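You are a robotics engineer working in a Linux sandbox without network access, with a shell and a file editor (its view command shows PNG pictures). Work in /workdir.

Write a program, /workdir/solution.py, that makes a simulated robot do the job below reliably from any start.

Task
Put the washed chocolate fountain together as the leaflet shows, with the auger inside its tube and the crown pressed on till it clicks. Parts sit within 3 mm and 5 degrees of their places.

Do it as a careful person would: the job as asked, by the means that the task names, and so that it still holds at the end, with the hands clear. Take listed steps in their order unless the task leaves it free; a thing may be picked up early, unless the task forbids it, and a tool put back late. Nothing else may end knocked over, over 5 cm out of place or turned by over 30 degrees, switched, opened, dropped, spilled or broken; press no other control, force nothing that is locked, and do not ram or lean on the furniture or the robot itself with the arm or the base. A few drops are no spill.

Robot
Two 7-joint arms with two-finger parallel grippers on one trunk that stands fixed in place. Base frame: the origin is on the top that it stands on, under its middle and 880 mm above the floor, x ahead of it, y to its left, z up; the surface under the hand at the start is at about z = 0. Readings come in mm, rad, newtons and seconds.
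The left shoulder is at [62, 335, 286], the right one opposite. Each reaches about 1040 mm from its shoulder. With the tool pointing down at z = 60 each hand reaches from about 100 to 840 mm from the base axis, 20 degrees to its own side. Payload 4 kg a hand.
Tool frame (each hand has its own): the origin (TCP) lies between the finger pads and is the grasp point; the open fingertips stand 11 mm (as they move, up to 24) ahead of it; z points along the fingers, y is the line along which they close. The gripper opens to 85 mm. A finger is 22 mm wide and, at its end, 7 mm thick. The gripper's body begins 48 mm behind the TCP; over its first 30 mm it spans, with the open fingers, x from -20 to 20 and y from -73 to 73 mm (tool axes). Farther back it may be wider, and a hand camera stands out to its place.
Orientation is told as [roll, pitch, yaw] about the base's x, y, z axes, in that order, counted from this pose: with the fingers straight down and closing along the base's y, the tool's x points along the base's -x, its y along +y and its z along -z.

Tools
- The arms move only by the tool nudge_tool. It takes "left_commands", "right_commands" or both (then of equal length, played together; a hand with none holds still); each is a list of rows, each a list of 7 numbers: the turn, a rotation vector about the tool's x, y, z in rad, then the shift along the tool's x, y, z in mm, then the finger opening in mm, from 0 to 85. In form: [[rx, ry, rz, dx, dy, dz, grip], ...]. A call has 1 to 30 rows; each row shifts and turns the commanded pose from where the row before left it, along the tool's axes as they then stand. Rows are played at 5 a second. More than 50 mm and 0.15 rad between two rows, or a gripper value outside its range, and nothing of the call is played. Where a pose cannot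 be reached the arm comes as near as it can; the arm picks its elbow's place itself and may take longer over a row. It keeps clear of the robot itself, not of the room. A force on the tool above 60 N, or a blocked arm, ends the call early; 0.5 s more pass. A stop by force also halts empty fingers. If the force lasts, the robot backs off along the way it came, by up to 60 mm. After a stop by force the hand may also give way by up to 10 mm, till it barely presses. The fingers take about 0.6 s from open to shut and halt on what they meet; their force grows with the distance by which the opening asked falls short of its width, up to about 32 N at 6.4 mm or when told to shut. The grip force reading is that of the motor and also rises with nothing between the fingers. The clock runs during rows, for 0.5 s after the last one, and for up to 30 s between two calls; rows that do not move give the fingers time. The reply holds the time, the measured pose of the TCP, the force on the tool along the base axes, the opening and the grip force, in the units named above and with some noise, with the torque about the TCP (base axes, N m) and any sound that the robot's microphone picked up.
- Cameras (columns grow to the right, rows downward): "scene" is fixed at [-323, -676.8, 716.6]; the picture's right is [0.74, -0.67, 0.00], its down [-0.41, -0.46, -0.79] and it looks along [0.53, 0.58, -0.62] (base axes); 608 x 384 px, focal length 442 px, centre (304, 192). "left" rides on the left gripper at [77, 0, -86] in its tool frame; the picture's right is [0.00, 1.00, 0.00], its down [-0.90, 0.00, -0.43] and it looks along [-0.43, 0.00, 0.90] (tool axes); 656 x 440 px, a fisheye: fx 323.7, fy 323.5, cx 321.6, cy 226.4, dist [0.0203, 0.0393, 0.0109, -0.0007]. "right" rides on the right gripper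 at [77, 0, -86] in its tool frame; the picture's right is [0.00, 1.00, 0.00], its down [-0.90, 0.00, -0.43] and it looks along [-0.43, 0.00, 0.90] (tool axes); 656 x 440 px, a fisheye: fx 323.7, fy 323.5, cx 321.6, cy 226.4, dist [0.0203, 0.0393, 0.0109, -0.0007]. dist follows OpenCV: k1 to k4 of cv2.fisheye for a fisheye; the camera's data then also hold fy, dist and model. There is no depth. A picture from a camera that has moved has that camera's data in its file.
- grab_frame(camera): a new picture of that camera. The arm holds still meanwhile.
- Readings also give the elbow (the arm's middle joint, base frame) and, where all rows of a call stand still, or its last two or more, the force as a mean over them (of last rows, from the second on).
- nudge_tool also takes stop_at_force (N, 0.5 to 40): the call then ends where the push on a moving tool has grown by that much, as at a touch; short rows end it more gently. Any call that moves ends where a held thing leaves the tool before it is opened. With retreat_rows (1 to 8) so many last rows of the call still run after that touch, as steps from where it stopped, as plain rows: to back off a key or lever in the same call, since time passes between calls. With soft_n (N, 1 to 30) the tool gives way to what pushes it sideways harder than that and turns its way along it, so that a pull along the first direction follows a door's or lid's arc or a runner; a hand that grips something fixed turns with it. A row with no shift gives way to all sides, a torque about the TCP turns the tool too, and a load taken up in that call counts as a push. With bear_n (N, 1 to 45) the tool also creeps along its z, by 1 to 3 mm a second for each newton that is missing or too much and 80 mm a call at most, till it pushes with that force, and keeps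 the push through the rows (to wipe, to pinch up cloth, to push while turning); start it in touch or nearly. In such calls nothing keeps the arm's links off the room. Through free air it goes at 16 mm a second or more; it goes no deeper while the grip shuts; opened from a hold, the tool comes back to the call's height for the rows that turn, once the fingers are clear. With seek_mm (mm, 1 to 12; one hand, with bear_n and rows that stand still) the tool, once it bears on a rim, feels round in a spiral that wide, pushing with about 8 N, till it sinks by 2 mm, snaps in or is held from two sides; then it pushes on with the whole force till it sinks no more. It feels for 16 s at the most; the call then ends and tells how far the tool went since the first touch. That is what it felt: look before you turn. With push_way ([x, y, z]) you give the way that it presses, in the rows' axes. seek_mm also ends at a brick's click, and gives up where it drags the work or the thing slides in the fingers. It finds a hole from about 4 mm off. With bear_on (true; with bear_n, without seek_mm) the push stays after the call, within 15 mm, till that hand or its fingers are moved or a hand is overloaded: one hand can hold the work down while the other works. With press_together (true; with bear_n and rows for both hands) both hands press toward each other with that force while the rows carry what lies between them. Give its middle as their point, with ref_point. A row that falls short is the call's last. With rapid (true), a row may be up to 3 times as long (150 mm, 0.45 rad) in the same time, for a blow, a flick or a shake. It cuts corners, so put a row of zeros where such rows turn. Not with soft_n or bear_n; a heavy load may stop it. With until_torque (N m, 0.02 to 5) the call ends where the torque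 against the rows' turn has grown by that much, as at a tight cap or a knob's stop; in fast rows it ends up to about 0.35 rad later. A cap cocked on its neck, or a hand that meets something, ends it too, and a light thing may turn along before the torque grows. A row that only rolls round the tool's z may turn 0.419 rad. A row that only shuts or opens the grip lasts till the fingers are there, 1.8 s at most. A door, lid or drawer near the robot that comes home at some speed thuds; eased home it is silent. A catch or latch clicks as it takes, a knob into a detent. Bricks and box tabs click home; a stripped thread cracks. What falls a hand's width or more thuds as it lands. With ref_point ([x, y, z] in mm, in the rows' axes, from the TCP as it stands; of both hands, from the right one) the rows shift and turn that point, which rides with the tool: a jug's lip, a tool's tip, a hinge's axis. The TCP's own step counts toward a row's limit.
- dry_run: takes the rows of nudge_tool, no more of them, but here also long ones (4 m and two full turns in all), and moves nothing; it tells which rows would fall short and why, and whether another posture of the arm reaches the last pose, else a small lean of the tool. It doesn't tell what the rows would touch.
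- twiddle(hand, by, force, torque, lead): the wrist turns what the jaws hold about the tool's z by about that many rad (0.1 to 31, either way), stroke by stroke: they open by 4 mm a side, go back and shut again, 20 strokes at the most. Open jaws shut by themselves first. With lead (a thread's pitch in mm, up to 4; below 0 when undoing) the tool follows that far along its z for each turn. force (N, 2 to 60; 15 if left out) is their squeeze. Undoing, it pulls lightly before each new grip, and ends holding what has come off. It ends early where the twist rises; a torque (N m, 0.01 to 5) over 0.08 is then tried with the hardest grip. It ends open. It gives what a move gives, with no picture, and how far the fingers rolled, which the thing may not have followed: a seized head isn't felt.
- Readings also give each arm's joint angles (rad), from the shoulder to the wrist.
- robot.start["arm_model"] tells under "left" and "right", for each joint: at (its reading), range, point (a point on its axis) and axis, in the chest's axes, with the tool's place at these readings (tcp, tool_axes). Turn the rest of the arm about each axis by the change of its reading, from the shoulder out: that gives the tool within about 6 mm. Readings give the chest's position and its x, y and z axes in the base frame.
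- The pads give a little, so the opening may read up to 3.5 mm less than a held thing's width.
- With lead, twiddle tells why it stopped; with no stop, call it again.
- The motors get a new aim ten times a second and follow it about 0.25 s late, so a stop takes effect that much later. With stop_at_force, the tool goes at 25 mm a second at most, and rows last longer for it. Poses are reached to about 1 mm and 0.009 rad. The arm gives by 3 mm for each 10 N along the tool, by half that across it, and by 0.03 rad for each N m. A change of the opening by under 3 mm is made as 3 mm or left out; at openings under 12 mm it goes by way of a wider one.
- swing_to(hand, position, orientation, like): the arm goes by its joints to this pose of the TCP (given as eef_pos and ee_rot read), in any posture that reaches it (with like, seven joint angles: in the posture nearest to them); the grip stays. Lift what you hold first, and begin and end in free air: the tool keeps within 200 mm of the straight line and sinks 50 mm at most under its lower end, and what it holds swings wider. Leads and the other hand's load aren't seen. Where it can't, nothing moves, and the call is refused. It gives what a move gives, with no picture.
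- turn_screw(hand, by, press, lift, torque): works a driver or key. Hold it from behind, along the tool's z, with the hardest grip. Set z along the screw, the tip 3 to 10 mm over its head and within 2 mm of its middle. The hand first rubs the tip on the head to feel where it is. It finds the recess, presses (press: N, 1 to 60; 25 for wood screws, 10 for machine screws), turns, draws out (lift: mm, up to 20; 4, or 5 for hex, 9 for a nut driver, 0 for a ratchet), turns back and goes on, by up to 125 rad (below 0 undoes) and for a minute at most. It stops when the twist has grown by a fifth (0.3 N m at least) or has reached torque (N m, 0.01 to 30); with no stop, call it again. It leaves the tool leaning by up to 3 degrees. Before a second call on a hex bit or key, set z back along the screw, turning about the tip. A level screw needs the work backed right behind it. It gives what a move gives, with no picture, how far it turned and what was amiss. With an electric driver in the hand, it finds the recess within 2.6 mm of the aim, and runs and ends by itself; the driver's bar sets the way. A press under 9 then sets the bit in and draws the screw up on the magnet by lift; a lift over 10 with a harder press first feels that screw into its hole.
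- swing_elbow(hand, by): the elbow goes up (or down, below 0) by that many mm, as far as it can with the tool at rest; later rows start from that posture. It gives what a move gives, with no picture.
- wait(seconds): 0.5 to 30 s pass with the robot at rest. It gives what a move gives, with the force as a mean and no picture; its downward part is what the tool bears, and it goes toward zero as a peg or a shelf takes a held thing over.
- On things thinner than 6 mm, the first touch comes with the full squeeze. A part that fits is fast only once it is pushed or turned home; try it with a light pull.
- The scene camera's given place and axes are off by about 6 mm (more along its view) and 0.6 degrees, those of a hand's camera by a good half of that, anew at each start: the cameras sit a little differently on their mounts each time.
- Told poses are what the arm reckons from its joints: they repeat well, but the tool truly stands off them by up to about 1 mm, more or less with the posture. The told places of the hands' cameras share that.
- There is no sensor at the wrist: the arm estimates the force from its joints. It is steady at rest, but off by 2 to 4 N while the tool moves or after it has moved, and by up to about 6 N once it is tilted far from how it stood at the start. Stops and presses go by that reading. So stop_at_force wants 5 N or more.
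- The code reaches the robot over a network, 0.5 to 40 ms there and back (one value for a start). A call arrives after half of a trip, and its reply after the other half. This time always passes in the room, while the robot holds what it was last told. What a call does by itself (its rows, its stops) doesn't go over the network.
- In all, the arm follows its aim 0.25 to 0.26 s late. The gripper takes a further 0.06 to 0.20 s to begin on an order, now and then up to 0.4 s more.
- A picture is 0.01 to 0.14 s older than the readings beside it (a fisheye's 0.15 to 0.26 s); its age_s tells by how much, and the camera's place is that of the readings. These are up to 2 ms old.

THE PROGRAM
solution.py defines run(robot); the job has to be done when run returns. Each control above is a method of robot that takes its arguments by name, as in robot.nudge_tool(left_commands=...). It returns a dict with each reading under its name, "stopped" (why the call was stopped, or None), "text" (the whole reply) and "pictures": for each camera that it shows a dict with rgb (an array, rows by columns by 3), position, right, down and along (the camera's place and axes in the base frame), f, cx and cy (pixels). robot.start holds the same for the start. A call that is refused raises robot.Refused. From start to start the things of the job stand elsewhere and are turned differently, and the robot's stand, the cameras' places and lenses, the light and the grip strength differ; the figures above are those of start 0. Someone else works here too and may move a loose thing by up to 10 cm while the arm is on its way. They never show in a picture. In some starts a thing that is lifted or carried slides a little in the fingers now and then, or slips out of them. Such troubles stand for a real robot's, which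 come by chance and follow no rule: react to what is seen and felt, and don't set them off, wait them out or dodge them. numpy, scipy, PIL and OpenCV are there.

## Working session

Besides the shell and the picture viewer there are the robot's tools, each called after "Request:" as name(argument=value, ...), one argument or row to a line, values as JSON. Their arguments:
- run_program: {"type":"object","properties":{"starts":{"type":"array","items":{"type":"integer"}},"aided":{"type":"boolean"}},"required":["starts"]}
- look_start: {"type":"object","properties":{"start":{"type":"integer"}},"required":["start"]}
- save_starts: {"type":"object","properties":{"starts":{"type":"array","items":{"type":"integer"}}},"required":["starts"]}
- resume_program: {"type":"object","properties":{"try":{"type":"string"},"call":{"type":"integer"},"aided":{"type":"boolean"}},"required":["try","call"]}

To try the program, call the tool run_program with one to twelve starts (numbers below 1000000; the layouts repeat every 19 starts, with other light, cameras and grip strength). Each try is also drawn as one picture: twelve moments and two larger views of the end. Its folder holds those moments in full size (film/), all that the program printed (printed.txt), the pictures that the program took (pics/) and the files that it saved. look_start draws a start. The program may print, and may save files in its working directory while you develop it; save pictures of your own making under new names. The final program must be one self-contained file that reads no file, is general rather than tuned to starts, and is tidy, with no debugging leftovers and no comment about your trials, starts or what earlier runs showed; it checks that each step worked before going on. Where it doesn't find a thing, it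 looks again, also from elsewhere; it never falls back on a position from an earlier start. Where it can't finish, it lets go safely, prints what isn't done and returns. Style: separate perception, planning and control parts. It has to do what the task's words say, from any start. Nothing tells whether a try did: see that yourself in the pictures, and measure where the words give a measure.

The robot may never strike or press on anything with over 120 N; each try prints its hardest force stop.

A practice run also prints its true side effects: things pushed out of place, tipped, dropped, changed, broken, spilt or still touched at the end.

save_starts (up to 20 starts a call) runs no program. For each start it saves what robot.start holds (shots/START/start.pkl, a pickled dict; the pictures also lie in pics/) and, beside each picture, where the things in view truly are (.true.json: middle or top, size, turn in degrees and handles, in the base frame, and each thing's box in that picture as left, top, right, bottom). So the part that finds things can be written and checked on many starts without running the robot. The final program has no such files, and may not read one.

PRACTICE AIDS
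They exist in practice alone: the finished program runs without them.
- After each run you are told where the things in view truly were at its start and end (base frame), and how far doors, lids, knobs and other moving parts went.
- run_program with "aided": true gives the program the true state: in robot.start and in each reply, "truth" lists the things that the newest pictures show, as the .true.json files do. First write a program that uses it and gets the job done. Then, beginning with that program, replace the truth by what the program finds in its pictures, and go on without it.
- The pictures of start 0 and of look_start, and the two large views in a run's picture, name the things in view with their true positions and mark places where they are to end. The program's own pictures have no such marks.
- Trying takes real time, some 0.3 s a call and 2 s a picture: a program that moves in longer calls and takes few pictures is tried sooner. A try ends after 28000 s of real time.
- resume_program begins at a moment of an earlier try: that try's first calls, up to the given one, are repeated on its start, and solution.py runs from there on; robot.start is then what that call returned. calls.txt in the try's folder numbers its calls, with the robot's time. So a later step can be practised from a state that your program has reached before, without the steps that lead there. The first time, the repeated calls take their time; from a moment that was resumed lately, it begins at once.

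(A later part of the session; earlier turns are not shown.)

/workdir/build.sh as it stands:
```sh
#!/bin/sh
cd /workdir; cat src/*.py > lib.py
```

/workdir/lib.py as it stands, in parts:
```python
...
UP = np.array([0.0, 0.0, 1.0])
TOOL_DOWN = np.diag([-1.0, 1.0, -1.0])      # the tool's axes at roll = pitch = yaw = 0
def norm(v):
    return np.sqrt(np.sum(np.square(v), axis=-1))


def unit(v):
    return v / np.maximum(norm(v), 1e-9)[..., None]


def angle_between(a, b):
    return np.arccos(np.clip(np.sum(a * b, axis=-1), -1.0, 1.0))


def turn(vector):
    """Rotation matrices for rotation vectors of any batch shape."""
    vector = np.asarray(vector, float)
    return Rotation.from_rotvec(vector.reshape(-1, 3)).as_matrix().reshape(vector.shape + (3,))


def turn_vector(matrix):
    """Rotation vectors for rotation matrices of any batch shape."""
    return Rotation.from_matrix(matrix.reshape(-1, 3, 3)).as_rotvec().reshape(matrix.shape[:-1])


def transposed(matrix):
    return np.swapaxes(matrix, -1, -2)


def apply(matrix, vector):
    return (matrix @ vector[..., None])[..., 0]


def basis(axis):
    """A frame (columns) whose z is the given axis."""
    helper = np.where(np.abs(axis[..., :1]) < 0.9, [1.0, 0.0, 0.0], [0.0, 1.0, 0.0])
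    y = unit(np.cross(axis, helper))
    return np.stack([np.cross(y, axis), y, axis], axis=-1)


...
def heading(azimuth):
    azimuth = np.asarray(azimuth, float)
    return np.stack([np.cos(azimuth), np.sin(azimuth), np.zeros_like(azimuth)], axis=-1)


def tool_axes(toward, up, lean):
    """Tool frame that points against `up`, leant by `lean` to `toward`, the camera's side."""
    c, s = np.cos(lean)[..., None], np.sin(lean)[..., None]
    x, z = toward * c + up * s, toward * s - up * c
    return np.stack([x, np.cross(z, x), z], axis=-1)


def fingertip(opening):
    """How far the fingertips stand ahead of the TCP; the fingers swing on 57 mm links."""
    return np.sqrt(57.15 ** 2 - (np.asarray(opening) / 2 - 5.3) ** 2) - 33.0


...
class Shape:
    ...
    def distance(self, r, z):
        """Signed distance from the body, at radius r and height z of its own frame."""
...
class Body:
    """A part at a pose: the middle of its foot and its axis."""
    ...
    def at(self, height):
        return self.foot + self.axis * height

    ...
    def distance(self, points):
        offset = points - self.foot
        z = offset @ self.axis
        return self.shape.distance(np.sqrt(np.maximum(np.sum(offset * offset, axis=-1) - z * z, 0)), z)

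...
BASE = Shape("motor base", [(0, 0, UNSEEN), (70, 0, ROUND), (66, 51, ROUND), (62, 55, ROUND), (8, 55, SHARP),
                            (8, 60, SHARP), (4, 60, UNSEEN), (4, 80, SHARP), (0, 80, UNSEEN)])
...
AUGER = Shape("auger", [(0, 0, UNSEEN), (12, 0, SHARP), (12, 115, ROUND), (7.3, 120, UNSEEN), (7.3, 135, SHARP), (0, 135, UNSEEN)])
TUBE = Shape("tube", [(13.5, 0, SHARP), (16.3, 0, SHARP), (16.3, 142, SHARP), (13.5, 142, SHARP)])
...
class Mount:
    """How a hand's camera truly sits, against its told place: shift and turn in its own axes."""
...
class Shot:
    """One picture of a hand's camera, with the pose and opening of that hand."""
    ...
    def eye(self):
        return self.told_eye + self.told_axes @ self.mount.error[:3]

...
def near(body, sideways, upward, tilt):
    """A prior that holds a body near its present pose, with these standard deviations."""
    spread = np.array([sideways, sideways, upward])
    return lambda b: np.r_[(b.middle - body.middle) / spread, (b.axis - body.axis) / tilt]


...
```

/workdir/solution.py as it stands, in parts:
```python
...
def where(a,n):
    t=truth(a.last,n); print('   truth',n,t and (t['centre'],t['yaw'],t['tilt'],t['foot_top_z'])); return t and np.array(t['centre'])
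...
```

View /workdir/v/a.png

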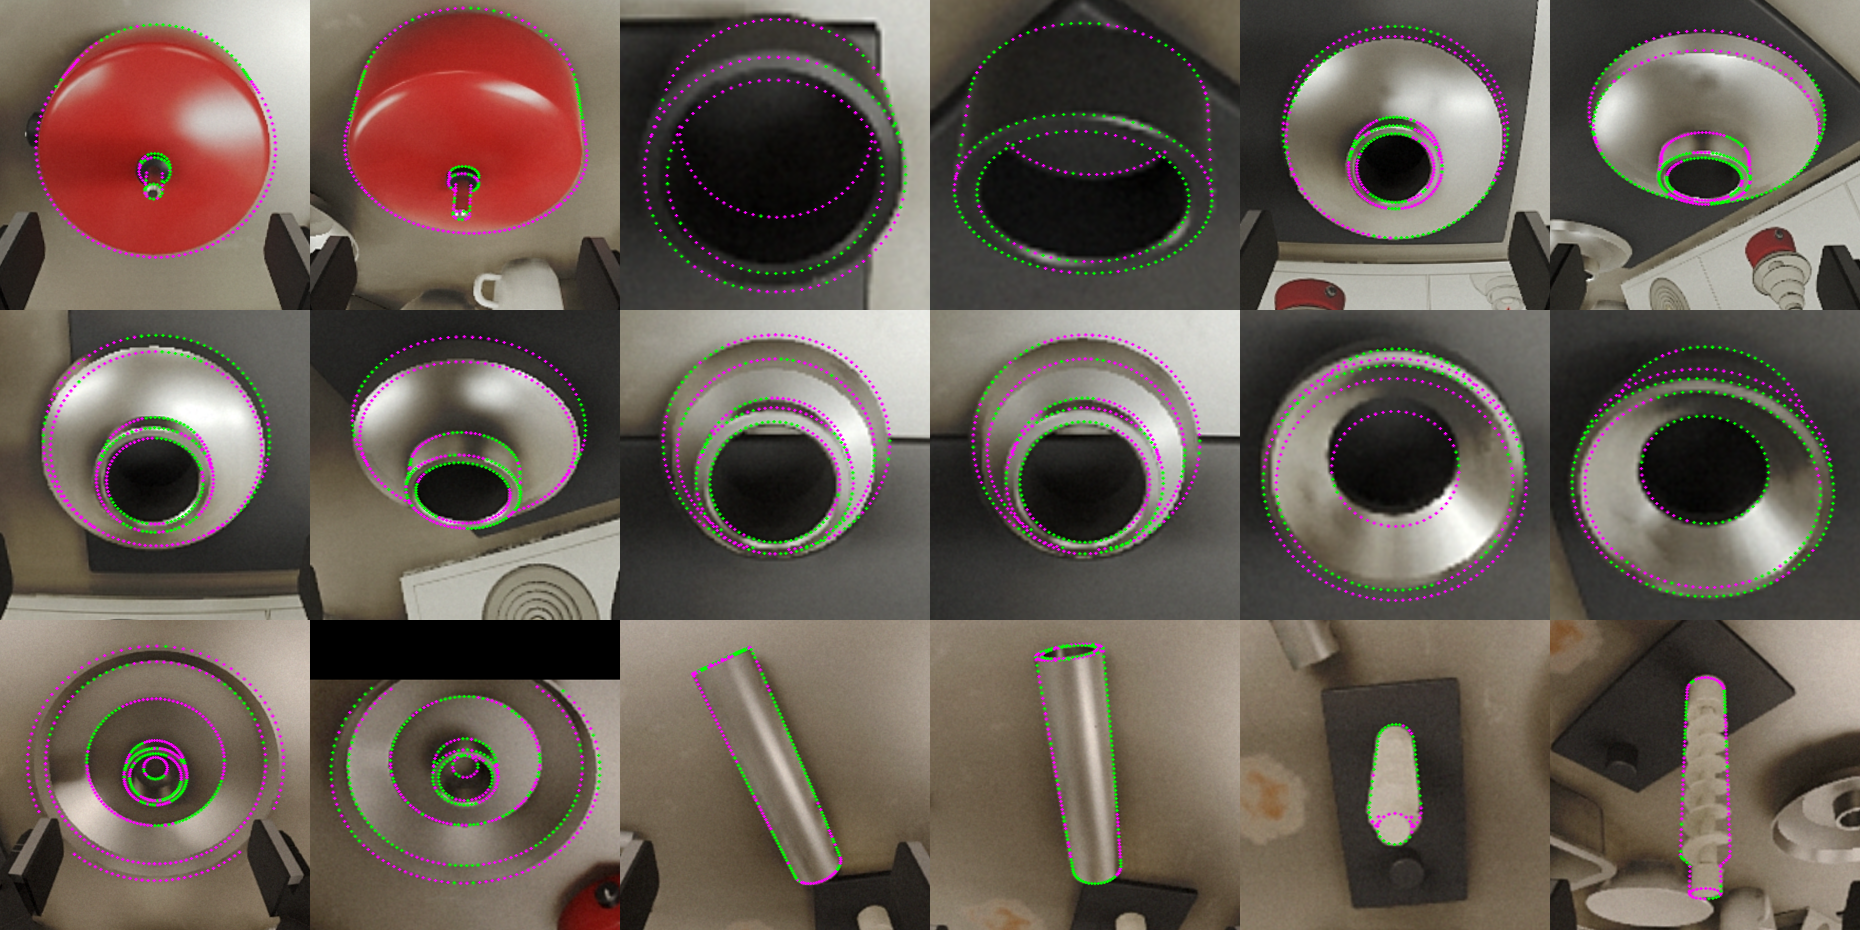

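```bash
cd /workdir; cat > src/40_kin.py <<'E'

# ======================================================================================
# Planning: arms, clearances and ways
# ======================================================================================

class Chain:
    """The kinematics of one arm, for batches of postures."""

    def __init__(self, model, chest, chest_axes):
        self.at = np.array(model["at"])
        self.limits = np.array(model["range"])
        self.points = chest + np.array(model["point"]) @ chest_axes
        self.axes = unit(np.array(model["axis"]) @ chest_axes)
        self.tcp = chest + np.array(model["tcp"]) @ chest_axes
        self.tool = Rotation.from_matrix((np.array(model["tool_axes"]) @ chest_axes).T).as_matrix()
        self.cross = transposed(np.cross(self.axes[:, None], np.eye(3)))
        tcp, self.upright_tool, points, axes = self.forward(np.zeros(7))
        self.signs = np.sign(axes[:, 1] + axes[:, 2])
        self.shoulder = points[1]
        self.upper, self.fore, self.hand = np.diff([*points[[1, 3, 5], 2], tcp[2]])

    def forward(self, q):
        """TCP, tool axes, and a point and the axis of each joint."""
        rotation = np.broadcast_to(np.eye(3), q.shape[:-1] + (3, 3))
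        shift = np.zeros(q.shape[:-1] + (3,))
        points, axes = [], []
        for i in range(7):
            points.append(rotation @ self.points[i] + shift)
            axes.append(rotation @ self.axes[i])
            a, k = (q[..., i] - self.at[i])[..., None, None], self.cross[i]
            rotation = rotation @ (np.eye(3) + np.sin(a) * k + (1 - np.cos(a)) * (k @ k))
            shift = points[-1] - rotation @ self.points[i]
        return rotation @ self.tcp + shift, rotation @ self.tool, np.stack(points, -2), np.stack(axes, -2)

    def follow(self, q, tcp, tool, rounds=2):
        """Go toward a pose by least joint motion, as the arm does.  Gives the posture and the miss."""
        for _ in range(rounds):
            now, now_tool, points, axes = self.forward(q)
            twist = np.cross(transposed(now_tool), transposed(tool)).sum(axis=-2) / 2
            miss = np.concatenate([(tcp - now) / 1000, twist], axis=-1)
            columns = np.concatenate([np.cross(axes, now[..., None, :] - points) / 1000, axes], axis=-1)
            pull = np.linalg.solve(transposed(columns) @ columns + 2e-5 * np.eye(6), miss[..., None])
            q = q + np.clip((columns @ pull)[..., 0], -0.4, 0.4)
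        return q, 1000 * norm(miss[..., :3]) + 300 * norm(miss[..., 3:])

    def postures(self, tcp, tool):
        """Postures for each pose, over elbow swivels and both wrist bends: (pose index, q)."""
        grid = np.array(list(itertools.product(range(len(tcp)), np.radians([0, -22, 22, -45, 45]), (1, -1))))
        index, swivel, bend = grid[:, 0].astype(int), grid[:, 1:2], grid[:, 2]
        reach = tcp[index] - self.hand * tool[index, :, 2] - self.shoulder
        length = norm(reach)[:, None]
        usable = (length[:, 0] > 245) & (length[:, 0] < self.upper + self.fore - 15)
        index, swivel, bend, reach, length = (a[usable] for a in (index, swivel, bend, reach, length))
        if not len(index):
            return index, np.zeros((0, 7))
        way = reach / length
        across = unit(np.cross(UP, way))
        along = (self.upper ** 2 - self.fore ** 2 + length ** 2) / (2 * length)
        out = np.cross(way, across) * np.cos(swivel) + across * np.sin(swivel)
        upper = unit(way * along + out * np.sqrt(self.upper ** 2 - along ** 2))
        fore = unit(reach - self.upper * upper)
        hinge = unit(np.cross(upper, fore))
        upper_frame, fore_frame = (np.stack([np.cross(hinge, z), hinge, z], axis=-1) for z in (upper, fore))
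        ahead, behind = (self._zyz(upper_frame, np.full(len(index), s)) for s in (1, -1))
        wound = [np.abs(a[:, [0, 2]]).max(axis=1, keepdims=True) for a in (ahead, behind)]
        wrist = self._zyz(transposed(fore_frame) @ tool[index] @ self.upright_tool.T, bend)
        q = np.column_stack([np.where(wound[0] <= wound[1], ahead, behind), angle_between(upper, fore), wrist])
        q, miss = self.follow(q * self.signs, tcp[index], tool[index], 4)
        good = (miss < 1) & (self.strain(q) < np.inf)
        return index[good], q[good]

    @staticmethod
    def _zyz(m, sign):
        return np.column_stack([np.arctan2(sign * m[:, 1, 2], sign * m[:, 0, 2]),
                                sign * np.arccos(np.clip(m[:, 2, 2], -1, 1)),
                                np.arctan2(sign * m[:, 2, 1], -sign * m[:, 2, 0])])

    def strain(self, q):
        """How awkward a posture is: near a joint's end or a straight wrist.  Infinite if too near."""
        room = np.minimum(q - self.limits[:, 0], self.limits[:, 1] - q)
        room = room - [0.35, 0.3, 0.35, 0.04, 0.35, 0.15, 0.35]
        cost = np.sum(np.maximum(1 - room / [0.6, 0.4, 0.6, 0.2, 0.6, 0.3, 0.6], 0) ** 2, axis=-1)
        cost = cost + 1.5 * np.maximum(1 - np.abs(q[..., 5]) / 0.5, 0) ** 2
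        return np.where((room > 0).all(axis=-1), cost, np.inf)


def hand_balls(opening):
    """Balls (x, y, z, radius) in the tool frame that cover a hand.  The first eight are its pads."""
    half, tip = opening / 2, float(fingertip(opening))
    pads = [(x, half + 4, tip - back, 4.5) for x in (-6.5, 6.5) for back in (4.5, 14)]
    links = [(0, half + 9, tip - 30, 11), (0, half + 14, tip - 50, 16), (0, half / 2 + 36, -58, 16),
             (0, 14, -70, 22), (48, 24, -168, 28)]
    middle = [(0, 0, -108, 42), (80, 0, -94, 20), (52, 0, -112, 14), (0, 0, -155, 46), (0, 0, -205, 46),
              (0, 0, -255, 46)]
    paired = [(x, s * y, z, r) for x, y, z, r in pads + links for s in (1, -1)]
    return np.array(paired + middle)


def load_balls(body):
    """Balls that cover a body, in the frame that its pose is given in."""
    radius, height = body.shape.radius, body.shape.height
    if height > 2 * radius:
        centres = [body.at(h) for h in np.linspace(radius, height - radius, 7)]
        return np.column_stack([centres, np.full(7, radius)])
    ring = heading(np.arange(12) * np.pi / 6) * (radius - height / 2) @ basis(body.axis).T + body.middle
    return np.column_stack([np.vstack([ring, body.middle]), np.full(13, height / 2)])


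def placed_balls(balls, tcp, tool):
    centres = tcp[..., None, :] + balls[:, :3] @ transposed(tool)
    return np.concatenate([centres, np.broadcast_to(balls[:, 3:], centres.shape[:-1] + (1,))], axis=-1)


def arm_balls(points):
    """Balls that cover an arm from its wrist to its shoulder, for its joints' points."""
    shoulder, elbow, wrist = (points[..., i, None, :] for i in (1, 3, 5))
    centres = np.concatenate([wrist + (elbow - wrist) * np.linspace(0, 1, 5)[:, None],
                              elbow + (shoulder - elbow) * np.linspace(0.2, 0.8, 4)[:, None]], axis=-2)
    radii = np.array([52, 46, 46, 50, 62, 55, 55, 55, 55.0])[:, None]
    return np.concatenate([centres, np.broadcast_to(radii, centres.shape[:-1] + (1,))], axis=-1)


def rod_distance(points, a, b):
    a, way = np.asarray(a, float), np.asarray(b, float) - a
    share = np.clip(np.sum((points - a) * way, axis=-1) / np.sum(way * way, axis=-1), 0, 1)
    return norm(points - a - share[..., None] * way)


class Room:
    """What one arm has to keep clear of: furniture, the robot itself and the parts."""

    SHELF_FRONT, SHELF_UNDERSIDE = 345.0, 510.0      # the wall shelf, at the nearest it may be
    LEAFLET_FOOT, LEAFLET_SLOPE = 470.0, 0.73
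    CROWDED_FROM = 340.0                             # crockery may stand on the counter behind this
    ABOVE_ALL = 165.0                                # nothing loose near the parts is taller

    def __init__(self, chain, bodies, other_arm):
        self.chain, self.bodies, self.other_arm = chain, list(bodies), other_arm

    def without(self, shape):
        return Room(self.chain, [b for b in self.bodies if b.shape is not shape], self.other_arm)

    def parts_gap(self, balls):
        gap = np.full(balls.shape[:-2], np.inf)
        for body in self.bodies:
            gap = np.minimum(gap, (body.distance(balls[..., :3]) - balls[..., 3]).min(axis=-1))
        return gap

    def gap(self, q, balls, floor=0.0):
        """The least clearance of the arm and of these balls on its tool."""
        tcp, tool, points, _ = self.chain.forward(q)
        on_tool = placed_balls(balls, tcp, tool)
        every = np.concatenate([on_tool, arm_balls(points)], axis=-2)
        centres, (x, _, z, radii) = every[..., :3], np.moveaxis(every, -1, 0)
        fixed = [z - floor,
                 np.hypot(np.maximum(self.SHELF_FRONT - x, 0), np.maximum(self.SHELF_UNDERSIDE - z, 0)),
                 (self.LEAFLET_FOOT + self.LEAFLET_SLOPE * z - x) / np.hypot(1, self.LEAFLET_SLOPE),
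                 rod_distance(centres, (0, 0, 0), (0, 0, 100)) - 85,
                 rod_distance(centres, (0, 0, 100), (-200, 0, 1000)) - 40]
        gaps = [(np.minimum.reduce(fixed) - radii).min(axis=-1), self.parts_gap(on_tool)]
        shoulder = self.chain.shoulder
        for a, b in ((shoulder * [1, 1, 0], shoulder), (shoulder * [1, -1, 0], shoulder * [1, -1, 1]),
                     (shoulder, points[..., 3, None, :])):
            gaps.append((rod_distance(on_tool[..., :3], a, b) - 55 - on_tool[..., 3]).min(axis=-1))
        big = every[..., np.r_[balls[:, 3] > 15, np.ones(9, bool)], :]
        for *centre, radius in self.other_arm:
            gaps.append((norm(big[..., :3] - centre) - big[..., 3]).min(axis=-1) - radius - 15)
        return np.minimum.reduce(gaps)

    def crowding(self, on_tool):
        """How far the hand reaches, low down, into the crowded back of the counter."""
        x, _, z, radii = np.moveaxis(on_tool, -1, 0)
        return np.maximum(np.minimum(x + radii - self.CROWDED_FROM, self.ABOVE_ALL + radii - z), 0).max(axis=-1)

    def route(self, start, goal, balls):
        """Postures that lead by straight joint moves from start to goal, high over the counter."""
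        floor = self.ABOVE_ALL - 15
        least = min(15.0, *(self.gap(np.array([start, goal]), balls, floor) - 3))

        def clear(a, b):
            shares = np.linspace(0, 1, 3 + int(np.abs(b - a).sum(axis=-1).max() / 0.25))[1:-1, None, None]
            return self.gap(a + (b - a) * shares, balls, floor).min(axis=0) > least

        if clear(start[None], goal[None])[0]:
            return [goal]
        random = np.random.default_rng(0)
        for spread in (0.25, 0.5, 0.9):
            vias = start + (goal - start) * random.uniform(0, 1, (500, 1)) + random.normal(0, spread, (500, 7))
            vias = vias[self.chain.strain(vias) < np.inf]
            vias = vias[self.gap(vias, balls, floor) > 25]
            vias = vias[np.argsort(norm(vias - start) + norm(vias - goal))][:80]
            if not len(vias):
                continue
            reached, leads_on = clear(start[None], vias), clear(vias, goal[None])
            if (reached & leads_on).any():
                return [vias[reached & leads_on][0], goal]
            pairs = np.array(list(itertools.product(vias[reached][:8], vias[leads_on][:8])))
            linked = clear(pairs[:, 0], pairs[:, 1]) if len(pairs) else np.zeros(0, bool)
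            if linked.any():
                return [*pairs[linked][0], goal]
        return None


def steps_between(a, b, length=25.0, angle=0.13):
    """Poses from a to b (each a batch of TCPs and tool axes), straight and evenly turning."""
    twist = turn_vector(transposed(a[1]) @ b[1])
    count = max(1, int(np.ceil(max(norm(b[0] - a[0]).max() / length, norm(twist).max() / angle))))
    return [(a[0] + (b[0] - a[0]) * k / count, a[1] @ turn(twist * k / count)) for k in range(1, count + 1)]


def rehearse(chain, q, poses):
    """Play straight moves through the poses from postures q.  Gives each leg's postures, and a cost."""
    now, legs, worst, travel = chain.forward(q)[:2], [], np.zeros(len(q)), np.zeros(len(q))
    for pose in poses:
        leg = []
        for step in steps_between(now, pose, 30.0, 0.2):
            before = q
            q, miss = chain.follow(q, *step)
            travel += norm(q - before)
            lost = (miss > 12) | (np.abs(q - before).max(axis=1) > 0.55)
            worst = np.where(lost, np.inf, np.maximum(worst, chain.strain(q)))
            leg.append(q)
        legs.append(np.array(leg))
        now = pose
    return legs, worst + 0.15 * travel

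E
cat > src/45_plan.py <<'E'

CAMERA_PLACE = np.array([77.0, 0.0, -86.0])      # in the tool frame
CAMERA_PITCH = 0.444                             # the camera looks this far toward the fingers


def plan_view(room, start, balls, target, distance, azimuth=None, slant=0.15):
    """A route to a posture whose camera sees the target from this distance.

    The line of sight is about `slant` off the vertical; `azimuth` is where the camera's side of
    the hand should point.
    """
    grid = np.array(list(itertools.product(np.radians(np.arange(-180, 180, 15)), np.radians([0, 20, 40, 60]),
                                           (-0.25, -0.05, 0.15))))
    toward, lean, in_picture = grid.T
    tool = tool_axes(heading(toward), UP, lean)
    sight = CAMERA_PITCH + in_picture
    ray = np.column_stack([-np.sin(sight), np.zeros(len(grid)), np.cos(sight)])
    tcp = target - apply(tool, CAMERA_PLACE + distance * ray)
    cost = 4 * np.abs(np.abs(lean - sight) - slant) + np.abs(in_picture + 0.1)
    if azimuth is not None:
        cost += 2 * angle_between(heading(toward), heading(azimuth))
    index, q = room.chain.postures(tcp, tool)
    cost = cost[index] + room.chain.strain(q) + 0.25 * norm(q - start)
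    q = q[np.argsort(cost)][:400]
    for goal in q[room.gap(q, balls, Room.ABOVE_ALL - 25) > 12][:6]:
        route = room.route(start, goal, balls)
        if route:
            return route
    return None


def plan_parking(room, start, balls):
    """A route to a posture at the arm's own end of the counter, out of the other arm's way."""
    side = np.sign(room.chain.shoulder[1])
    toward = np.radians(np.arange(-180, 180, 30))
    tcp = np.tile([215.0, 610.0 * side, 290.0], (len(toward), 1))
    _, q = room.chain.postures(tcp, tool_axes(heading(toward), UP, np.zeros(len(toward))))
    q = q[np.argsort(room.chain.strain(q) + 0.4 * norm(q - start))]
    for goal in q[room.gap(q, balls) > 15][:4]:
        route = room.route(start, goal, balls)
        if route:
            return route
    return None

E
cat > src/60_hand.py <<'E'

# ======================================================================================
# Control
# ======================================================================================

class Trouble(Exception):
    """A step did not go as planned; the job looks again and tries it anew."""


class Hand:
    """One arm with its gripper and camera."""

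    def __init__(self, robot, side):
        self.robot, self.side = robot, side
        start = robot.start
        self.chain = Chain(start["arm_model"][side], np.array(start["chest position"]),
                           np.array(start["chest axes"]))
        self.mount = Mount()
        self._read(start)
        self.grip = float(np.clip(self.opening, 0, 85))

    def _read(self, reply):
        self.reply = reply
        self.tcp = np.array(reply[self.side + "_eef_pos"], float)
        self.tool = Rotation.from_euler("xyz", reply[self.side + "_ee_rot"]).as_matrix() @ TOOL_DOWN
        self.q = np.array(reply[self.side + "_joint angles"], float)
        self.force = np.array(reply[self.side + "_contact_force"], float)
        self.opening = float(reply[self.side + "_opening"])

    @property
    def balls(self):
        return hand_balls(self.opening)

    def outline(self):
        """Balls that cover the whole arm as it stands."""
        on_tool = placed_balls(self.balls, self.tcp, self.tool)
        return np.vstack([on_tool[on_tool[:, 3] > 15], arm_balls(self.chain.forward(self.q)[2])])

    def rows(self, poses, length=40.0, angle=0.13):
        rows, now = [], (self.tcp, self.tool)
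        for pose in poses:
            for step in steps_between(now, pose, length, angle):
                twist, shift = turn_vector(now[1].T @ step[1]), now[1].T @ (step[0] - now[0])
                rows.append([*map(float, twist), *map(float, shift), self.grip])
                now = step
        return rows

    def play(self, rows, **options):
        """Play rows; gives why they were stopped, or None."""
        for first in range(0, len(rows), 30):
            self._read(self.robot.nudge_tool(**{self.side + "_commands": rows[first:first + 30]}, **options))
            if self.reply["stopped"]:
                return self.reply["stopped"]
        return None

    def move(self, *poses, length=40.0):
        """Straight moves through free air."""
        stopped = self.play(self.rows(poses, length))
        if stopped:
            raise Trouble(f"the {self.side} hand was stopped: {stopped}")
        if norm(self.tcp - poses[-1][0]) > 12:
            raise Trouble(f"the {self.side} hand fell short of its aim")

    def settle(self, tcp, tool, within=0.45):
        """Go to a pose and take out what friction in the joints leaves over."""
        self.move((tcp, tool), length=20.0)
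        for _ in range(3):
            if norm((self.tcp - tcp) * [1, 1, 0.4]) < within and norm(turn_vector(self.tool.T @ tool)) < 0.007:
                break
            self.move((tcp, tool))

    def feel(self, shift, force):
        """Shift slowly till the tool meets something with this force; gives whether it did."""
        stopped = self.play(self.rows([(self.tcp + shift, self.tool)], 5.0), stop_at_force=force)
        if stopped and "changed by as much" not in stopped:
            raise Trouble(f"the {self.side} hand was stopped: {stopped}")
        return bool(stopped)

    def set_grip(self, opening):
        self.grip = float(opening)
        self.play([[0.0] * 6 + [self.grip]] * 2)

    def swing(self, route):
        """Go by the joints through the postures of a route, in short swings that keep to it."""
        for goal in route:
            start = self.q
            count = int(np.ceil((np.abs(goal - start) / [1.5, 0.8, 1.5, 0.8, 1.5, 1.0, 3.0]).max()))
            for q in np.linspace(start, goal, count + 1)[1:]:
                tcp, tool = self.chain.forward(q)[:2]
                angles = Rotation.from_matrix(tool @ TOOL_DOWN).as_euler("xyz")
                try:
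                    self._read(self.robot.swing_to(hand=self.side, position=tcp.tolist(),
                                                   orientation=angles.tolist(), like=q.tolist()))
                except self.robot.Refused as refusal:
                    raise Trouble(f"the {self.side} arm refused a swing: {refusal}") from None
                if self.reply["stopped"]:
                    raise Trouble(f"the {self.side} arm was stopped: {self.reply['stopped']}")

    def shoot(self):
        """A picture from the hand's camera, once the arm has come to rest."""
        time.sleep(0.35)
        reply = self.robot.grab_frame(camera=self.side)
        if self.side + "_eef_pos" in reply:
            self._read(reply)
        return Shot(reply["pictures"][self.side], self.mount, self.tcp, self.tool, self.opening)

E
./build.sh
cat > dev/dbg.py <<'E'

import pickle
np.set_printoptions(precision=2,suppress=True,linewidth=200)
_n=[0]
_shoot=Hand.shoot
def _dshoot(self):
    s=_shoot(self); _n[0]+=1
    pickle.dump(dict(picture=s.picture,side=self.side,tcp=self.tcp,tool=self.tool,opening=self.opening,q=self.q,mount=self.mount.error.copy(),truth=self.reply.get('truth'),time=self.reply.get('time_s')),open(f'shot{_n[0]:03d}.pkl','wb'))
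    print(f'   [shot {_n[0]} {self.side} t={self.reply.get("time_s")}]')
    return s
Hand.shoot=_dshoot
def notes(reply):
    return [l[:150] for l in reply['text'].split('\n') if not any(l.startswith(k) for k in ('left_','right_','chest','time_s','hardest press','stops so far')) and 'allow a turn' not in l and 'changed by as much' not in l]
_read=Hand._read
def _dread(self,reply):
    _read(self,reply)
    n=[l for l in notes(reply) if 'picture' not in l and l.strip()]
    if n: print('   !',reply.get('time_s'),n)
Hand._read=_dread
E
cat > dev/e6.py <<'E'
def run(robot):
    T={t['name']:t for t in robot.start['truth']}
    H={s:Hand(robot,s) for s in ('left','right')}
    def room(h): return Room(h.chain,[],H['left' if h.side=='right' else 'right'].outline())
    def go(h,route):
        t=time.time(); t0=h.reply['time_s']; q0=h.q
        h.swing(route); print(h.side,'legs',len(route),'dq',np.abs(route[-1]-q0).max().round(2),'qerr',h.q-route[-1],'perr',h.tcp-h.chain.forward(route[-1])[0],'sim',round(h.reply['time_s']-t0,1),'wall',round(time.time()-t,1))
    for h in H.values():
        if h.tcp[0]>270: h.move((np.r_[270,h.tcp[1:]],h.tool))
        go(h,plan_parking(room(h),h.q,h.balls))
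    Room.ABOVE_ALL=80
    for side,names in (('left',['fountain motor base','fountain crown','small fountain tier','spacer collar','large fountain tier','middle fountain tier']),('right',['fountain motor base','fountain bowl','fountain auger','fountain tube'])):
        h=H[side]
        for n in names:
            c=np.array(T[n]['centre'],float); tall=c[2]>50
            for az,sl,d in ((-1.5,0.1,230),(0,0.6,240),(1.5,0.6,240)):
                if tall: d+=60
                r=room(h); r.bodies=[Body(s,np.array(T[k]['centre'])-[0,0,s.height/2]) for k,s in (('fountain auger',AUGER),('fountain tube',TUBE),('fountain motor base',BASE))]
                t=time.time(); route=plan_view(r,h.q,h.balls,c,d,az,sl); print(n,'plan',round(time.time()-t,2))
                if route is None: print('none'); continue
                try: go(h,route)
                except Trouble as e: print(e); continue
                h.shoot()
        Room.ABOVE_ALL=80
        go(h,plan_parking(r,h.q,h.balls))
    print(h.reply.keys())
E
cat lib.py dev/dbg.py dev/e6.py > solution.py
```

```text
(no output)
```

Request:
run_program(
  starts=[6],
  aided=true,
)

```text
start 6: the program ran to its end; ended at 273 s after 98 calls; force stops 0; side effects: none; picture: runs/008_start6/film.png
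truly, at the start (base frame, mm): fountain motor base middle [269.0, 70.0, 40.0], turned -70.0 degrees; fountain bowl middle [250.0, -122.0, 16.0], turned 2.0 degrees; fountain auger middle [261.0, -392.0, 76.0], turned -89.0 degrees; fountain tube middle [361.0, -280.0, 71.0], turned 10.0 degrees; spacer collar middle [226.0, 462.0, 18.0], turned 87.0 degrees; large fountain tier middle [342.0, 418.0, 23.0], turned -88.0 degrees; middle fountain tier middle [359.0, 258.0, 23.0], turned -88.0 degrees; small fountain tier middle [207.0, 352.0, 23.0], turned -93.0 degrees; fountain crown middle [267.0, 223.0, 20.0], turned -12.0 degrees; beaker middle [400.0, -510.0, 55.0], turned -90.0 degrees; highball glass middle [430.0, -640.0, 73.0], turned -90.0 degrees; probe thermometer middle [277.0, -623.0, 9.0], turned -86.0 degrees; probe thermometer power button middle [282.0, -704.0, 22.0], slid to -0.0 (shut 0.0, open 4.0); hardness meter middle [197.0, -623.0, 9.0], turned -93.0 degrees; hardness meter power button middle [193.0, -704.0, 22.0], slid to -0.0 (shut 0.0, open 4.0); fountain peg board middle [306.0, -391.0, 14.0], turned -89.0 degrees
truly, at the end (base frame, mm): fountain motor base middle [269.0, 70.0, 40.0], turned -70.0 degrees; fountain bowl middle [250.0, -122.0, 16.0], turned 2.0 degrees; fountain auger middle [261.0, -392.0, 76.0], turned -89.0 degrees; fountain tube middle [361.0, -280.0, 71.0], turned 10.0 degrees; spacer collar middle [226.0, 462.0, 18.0], turned 87.0 degrees; large fountain tier middle [342.0, 418.0, 23.0], turned -88.0 degrees; middle fountain tier middle [359.0, 258.0, 23.0], turned -88.0 degrees; small fountain tier middle [207.0, 352.0, 23.0], turned -93.0 degrees; fountain crown middle [267.0, 223.0, 20.0], turned -12.0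 degrees; hardness meter power button middle [193.0, -704.0, 22.0], slid to -0.0 (shut 0.0, open 4.0); hardness meter middle [197.0, -623.0, 9.0], turned -93.0 degrees; probe thermometer power button middle [282.0, -704.0, 22.0], slid to -0.0 (shut 0.0, open 4.0); probe thermometer middle [277.0, -623.0, 9.0], turned -86.0 degrees; highball glass middle [430.0, -640.0, 73.0], turned -90.0 degrees; beaker middle [400.0, -510.0, 55.0], turned -90.0 degrees; fountain peg board middle [306.0, -391.0, 14.0], turned -89.0 degrees
truly, parts that move: probe thermometer power button slides from 0 (shut) to 4 (open) mm: -0 at the start, -0 to -0 on the way, -0 at the end; hardness meter power button slides from 0 (shut) to 4 (open) mm: -0 at the start, -0 to -0 on the way, -0 at the end; fork drawer slides from 0 (shut) to 368 (open) mm: 0 at the start, 0 to 0 on the way, 0 at the end; spoon drawer slides from 0 (shut) to 368 (open) mm: 0 at the start, 0 to 0 on the way, 0 at the end; spray bottle trigger turns from 0 (shut) to 20 (open) degrees: -0 at the start, -0 to -0 on the way, -0 at the end
ot 18 left t=167.7]
left legs 3 dq 1.45 qerr [ 0.01  0.03  0.04 -0.   -0.03 -0.01  0.04] perr [-0.   0.3  0.1] sim 12.4 wall 18.2
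fountain motor base plan 0.71
the right arm refused a swing: it found no way there; nothing moved
fountain motor base plan 0.49
right legs 3 dq 1.77 qerr [-0.04 -0.01 -0.06 -0.01  0.03 -0.   -0.02] perr [ 0.57  0.6  -0.21] sim 9.7 wall 16.2
   [shot 19 right t=197.8]
fountain motor base plan 0.04
right legs 1 dq 1.15 qerr [-0.02  0.   -0.02 -0.    0.01  0.   -0.01] perr [ 0.3  -0.02 -0.29] sim 4.4 wall 5.0
   [shot 20 right t=202.2]
fountain bowl plan 0.06
right legs 1 dq 2.78 qerr [ 0.    0.    0.    0.   -0.01 -0.    0.01] perr [-0.1   0.19 -0.32] sim 9.1 wall 9.0
   [shot 21 right t=211.3]
fountain bowl plan 0.06
right legs 1 dq 1.65 qerr [ 0.01 -0.    0.01  0.   -0.   -0.   -0.  ] perr [-0.02  0.1   0.21] sim 6.0 wall 4.9
   [shot 22 right t=217.3]
fountain bowl plan 0.06
right legs 1 dq 1.32 qerr [-0.02  0.   -0.03 -0.    0.02 -0.   -0.03] perr [-0.3  -0.02  0.11] sim 4.9 wall 3.6
   [shot 23 right t=222.2]
fountain auger plan 0.17
right legs 2 dq 2.67 qerr [-0. -0. -0.  0.  0.  0. -0.] perr [ 0.1  -0.32  0.14] sim 9.6 wall 9.6
   [shot 24 right t=231.8]
fountain auger plan 0.05
right legs 1 dq 1.62 qerr [-0.07  0.04 -0.02  0.   -0.02 -0.03  0.06] perr [-0.14 -0.   -0.17] sim 6.0 wall 4.6
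   [shot 25 right t=237.8]
fountain auger plan 0.05
right legs 1 dq 0.99 qerr [ 0.  0.  0.  0. -0. -0. -0.] perr [-0.2  -0.   -0.51] sim 4.0 wall 2.9
   [shot 26 right t=241.8]
fountain tube plan 0.05
right legs 1 dq 2.62 qerr [-0.01  0.   -0.01 -0.    0.   -0.   -0.  ] perr [ 0.42 -0.11 -0.35] sim 9.4 wall 7.3
   [shot 27 right t=251.2]
fountain tube plan 0.04
right legs 1 dq 0.49 qerr [-0.01 -0.   -0.01  0.    0.    0.   -0.01] perr [-0.62  0.02 -0.06] sim 2.6 wall 1.7
   [shot 28 right t=253.8]
fountain tube plan 1.06
right legs 3 dq 4.32 qerr [-0.01 -0.04 -0.04 -0.    0.04  0.01 -0.06] perr [-0.03 -0.64  0.6 ] sim 16.5 wall 14.4
   [shot 29 right t=270.3]
right legs 1 dq 0.53 qerr [ 0.01 -0.03 -0.02  0.    0.02  0.01 -0.04] perr [ 0.2 -0.3 -0.4] sim 2.4 wall 1.7
dict_keys(['stopped', 'text', 'time_s', 'left_eef_pos', 'left_ee_rot', 'left_contact_force', 'left_moment', 'left_opening', 'left_grasp_force', 'left_joint angles', 'left_elbow', 'right_eef_pos', 'right_ee_rot', 'right_contact_force', 'right_moment', 'right_opening', 'right_grasp_force', 'right_joint angles', 'right_elbow', 'chest position', 'chest axes', 'truth', 'pictures'])
```

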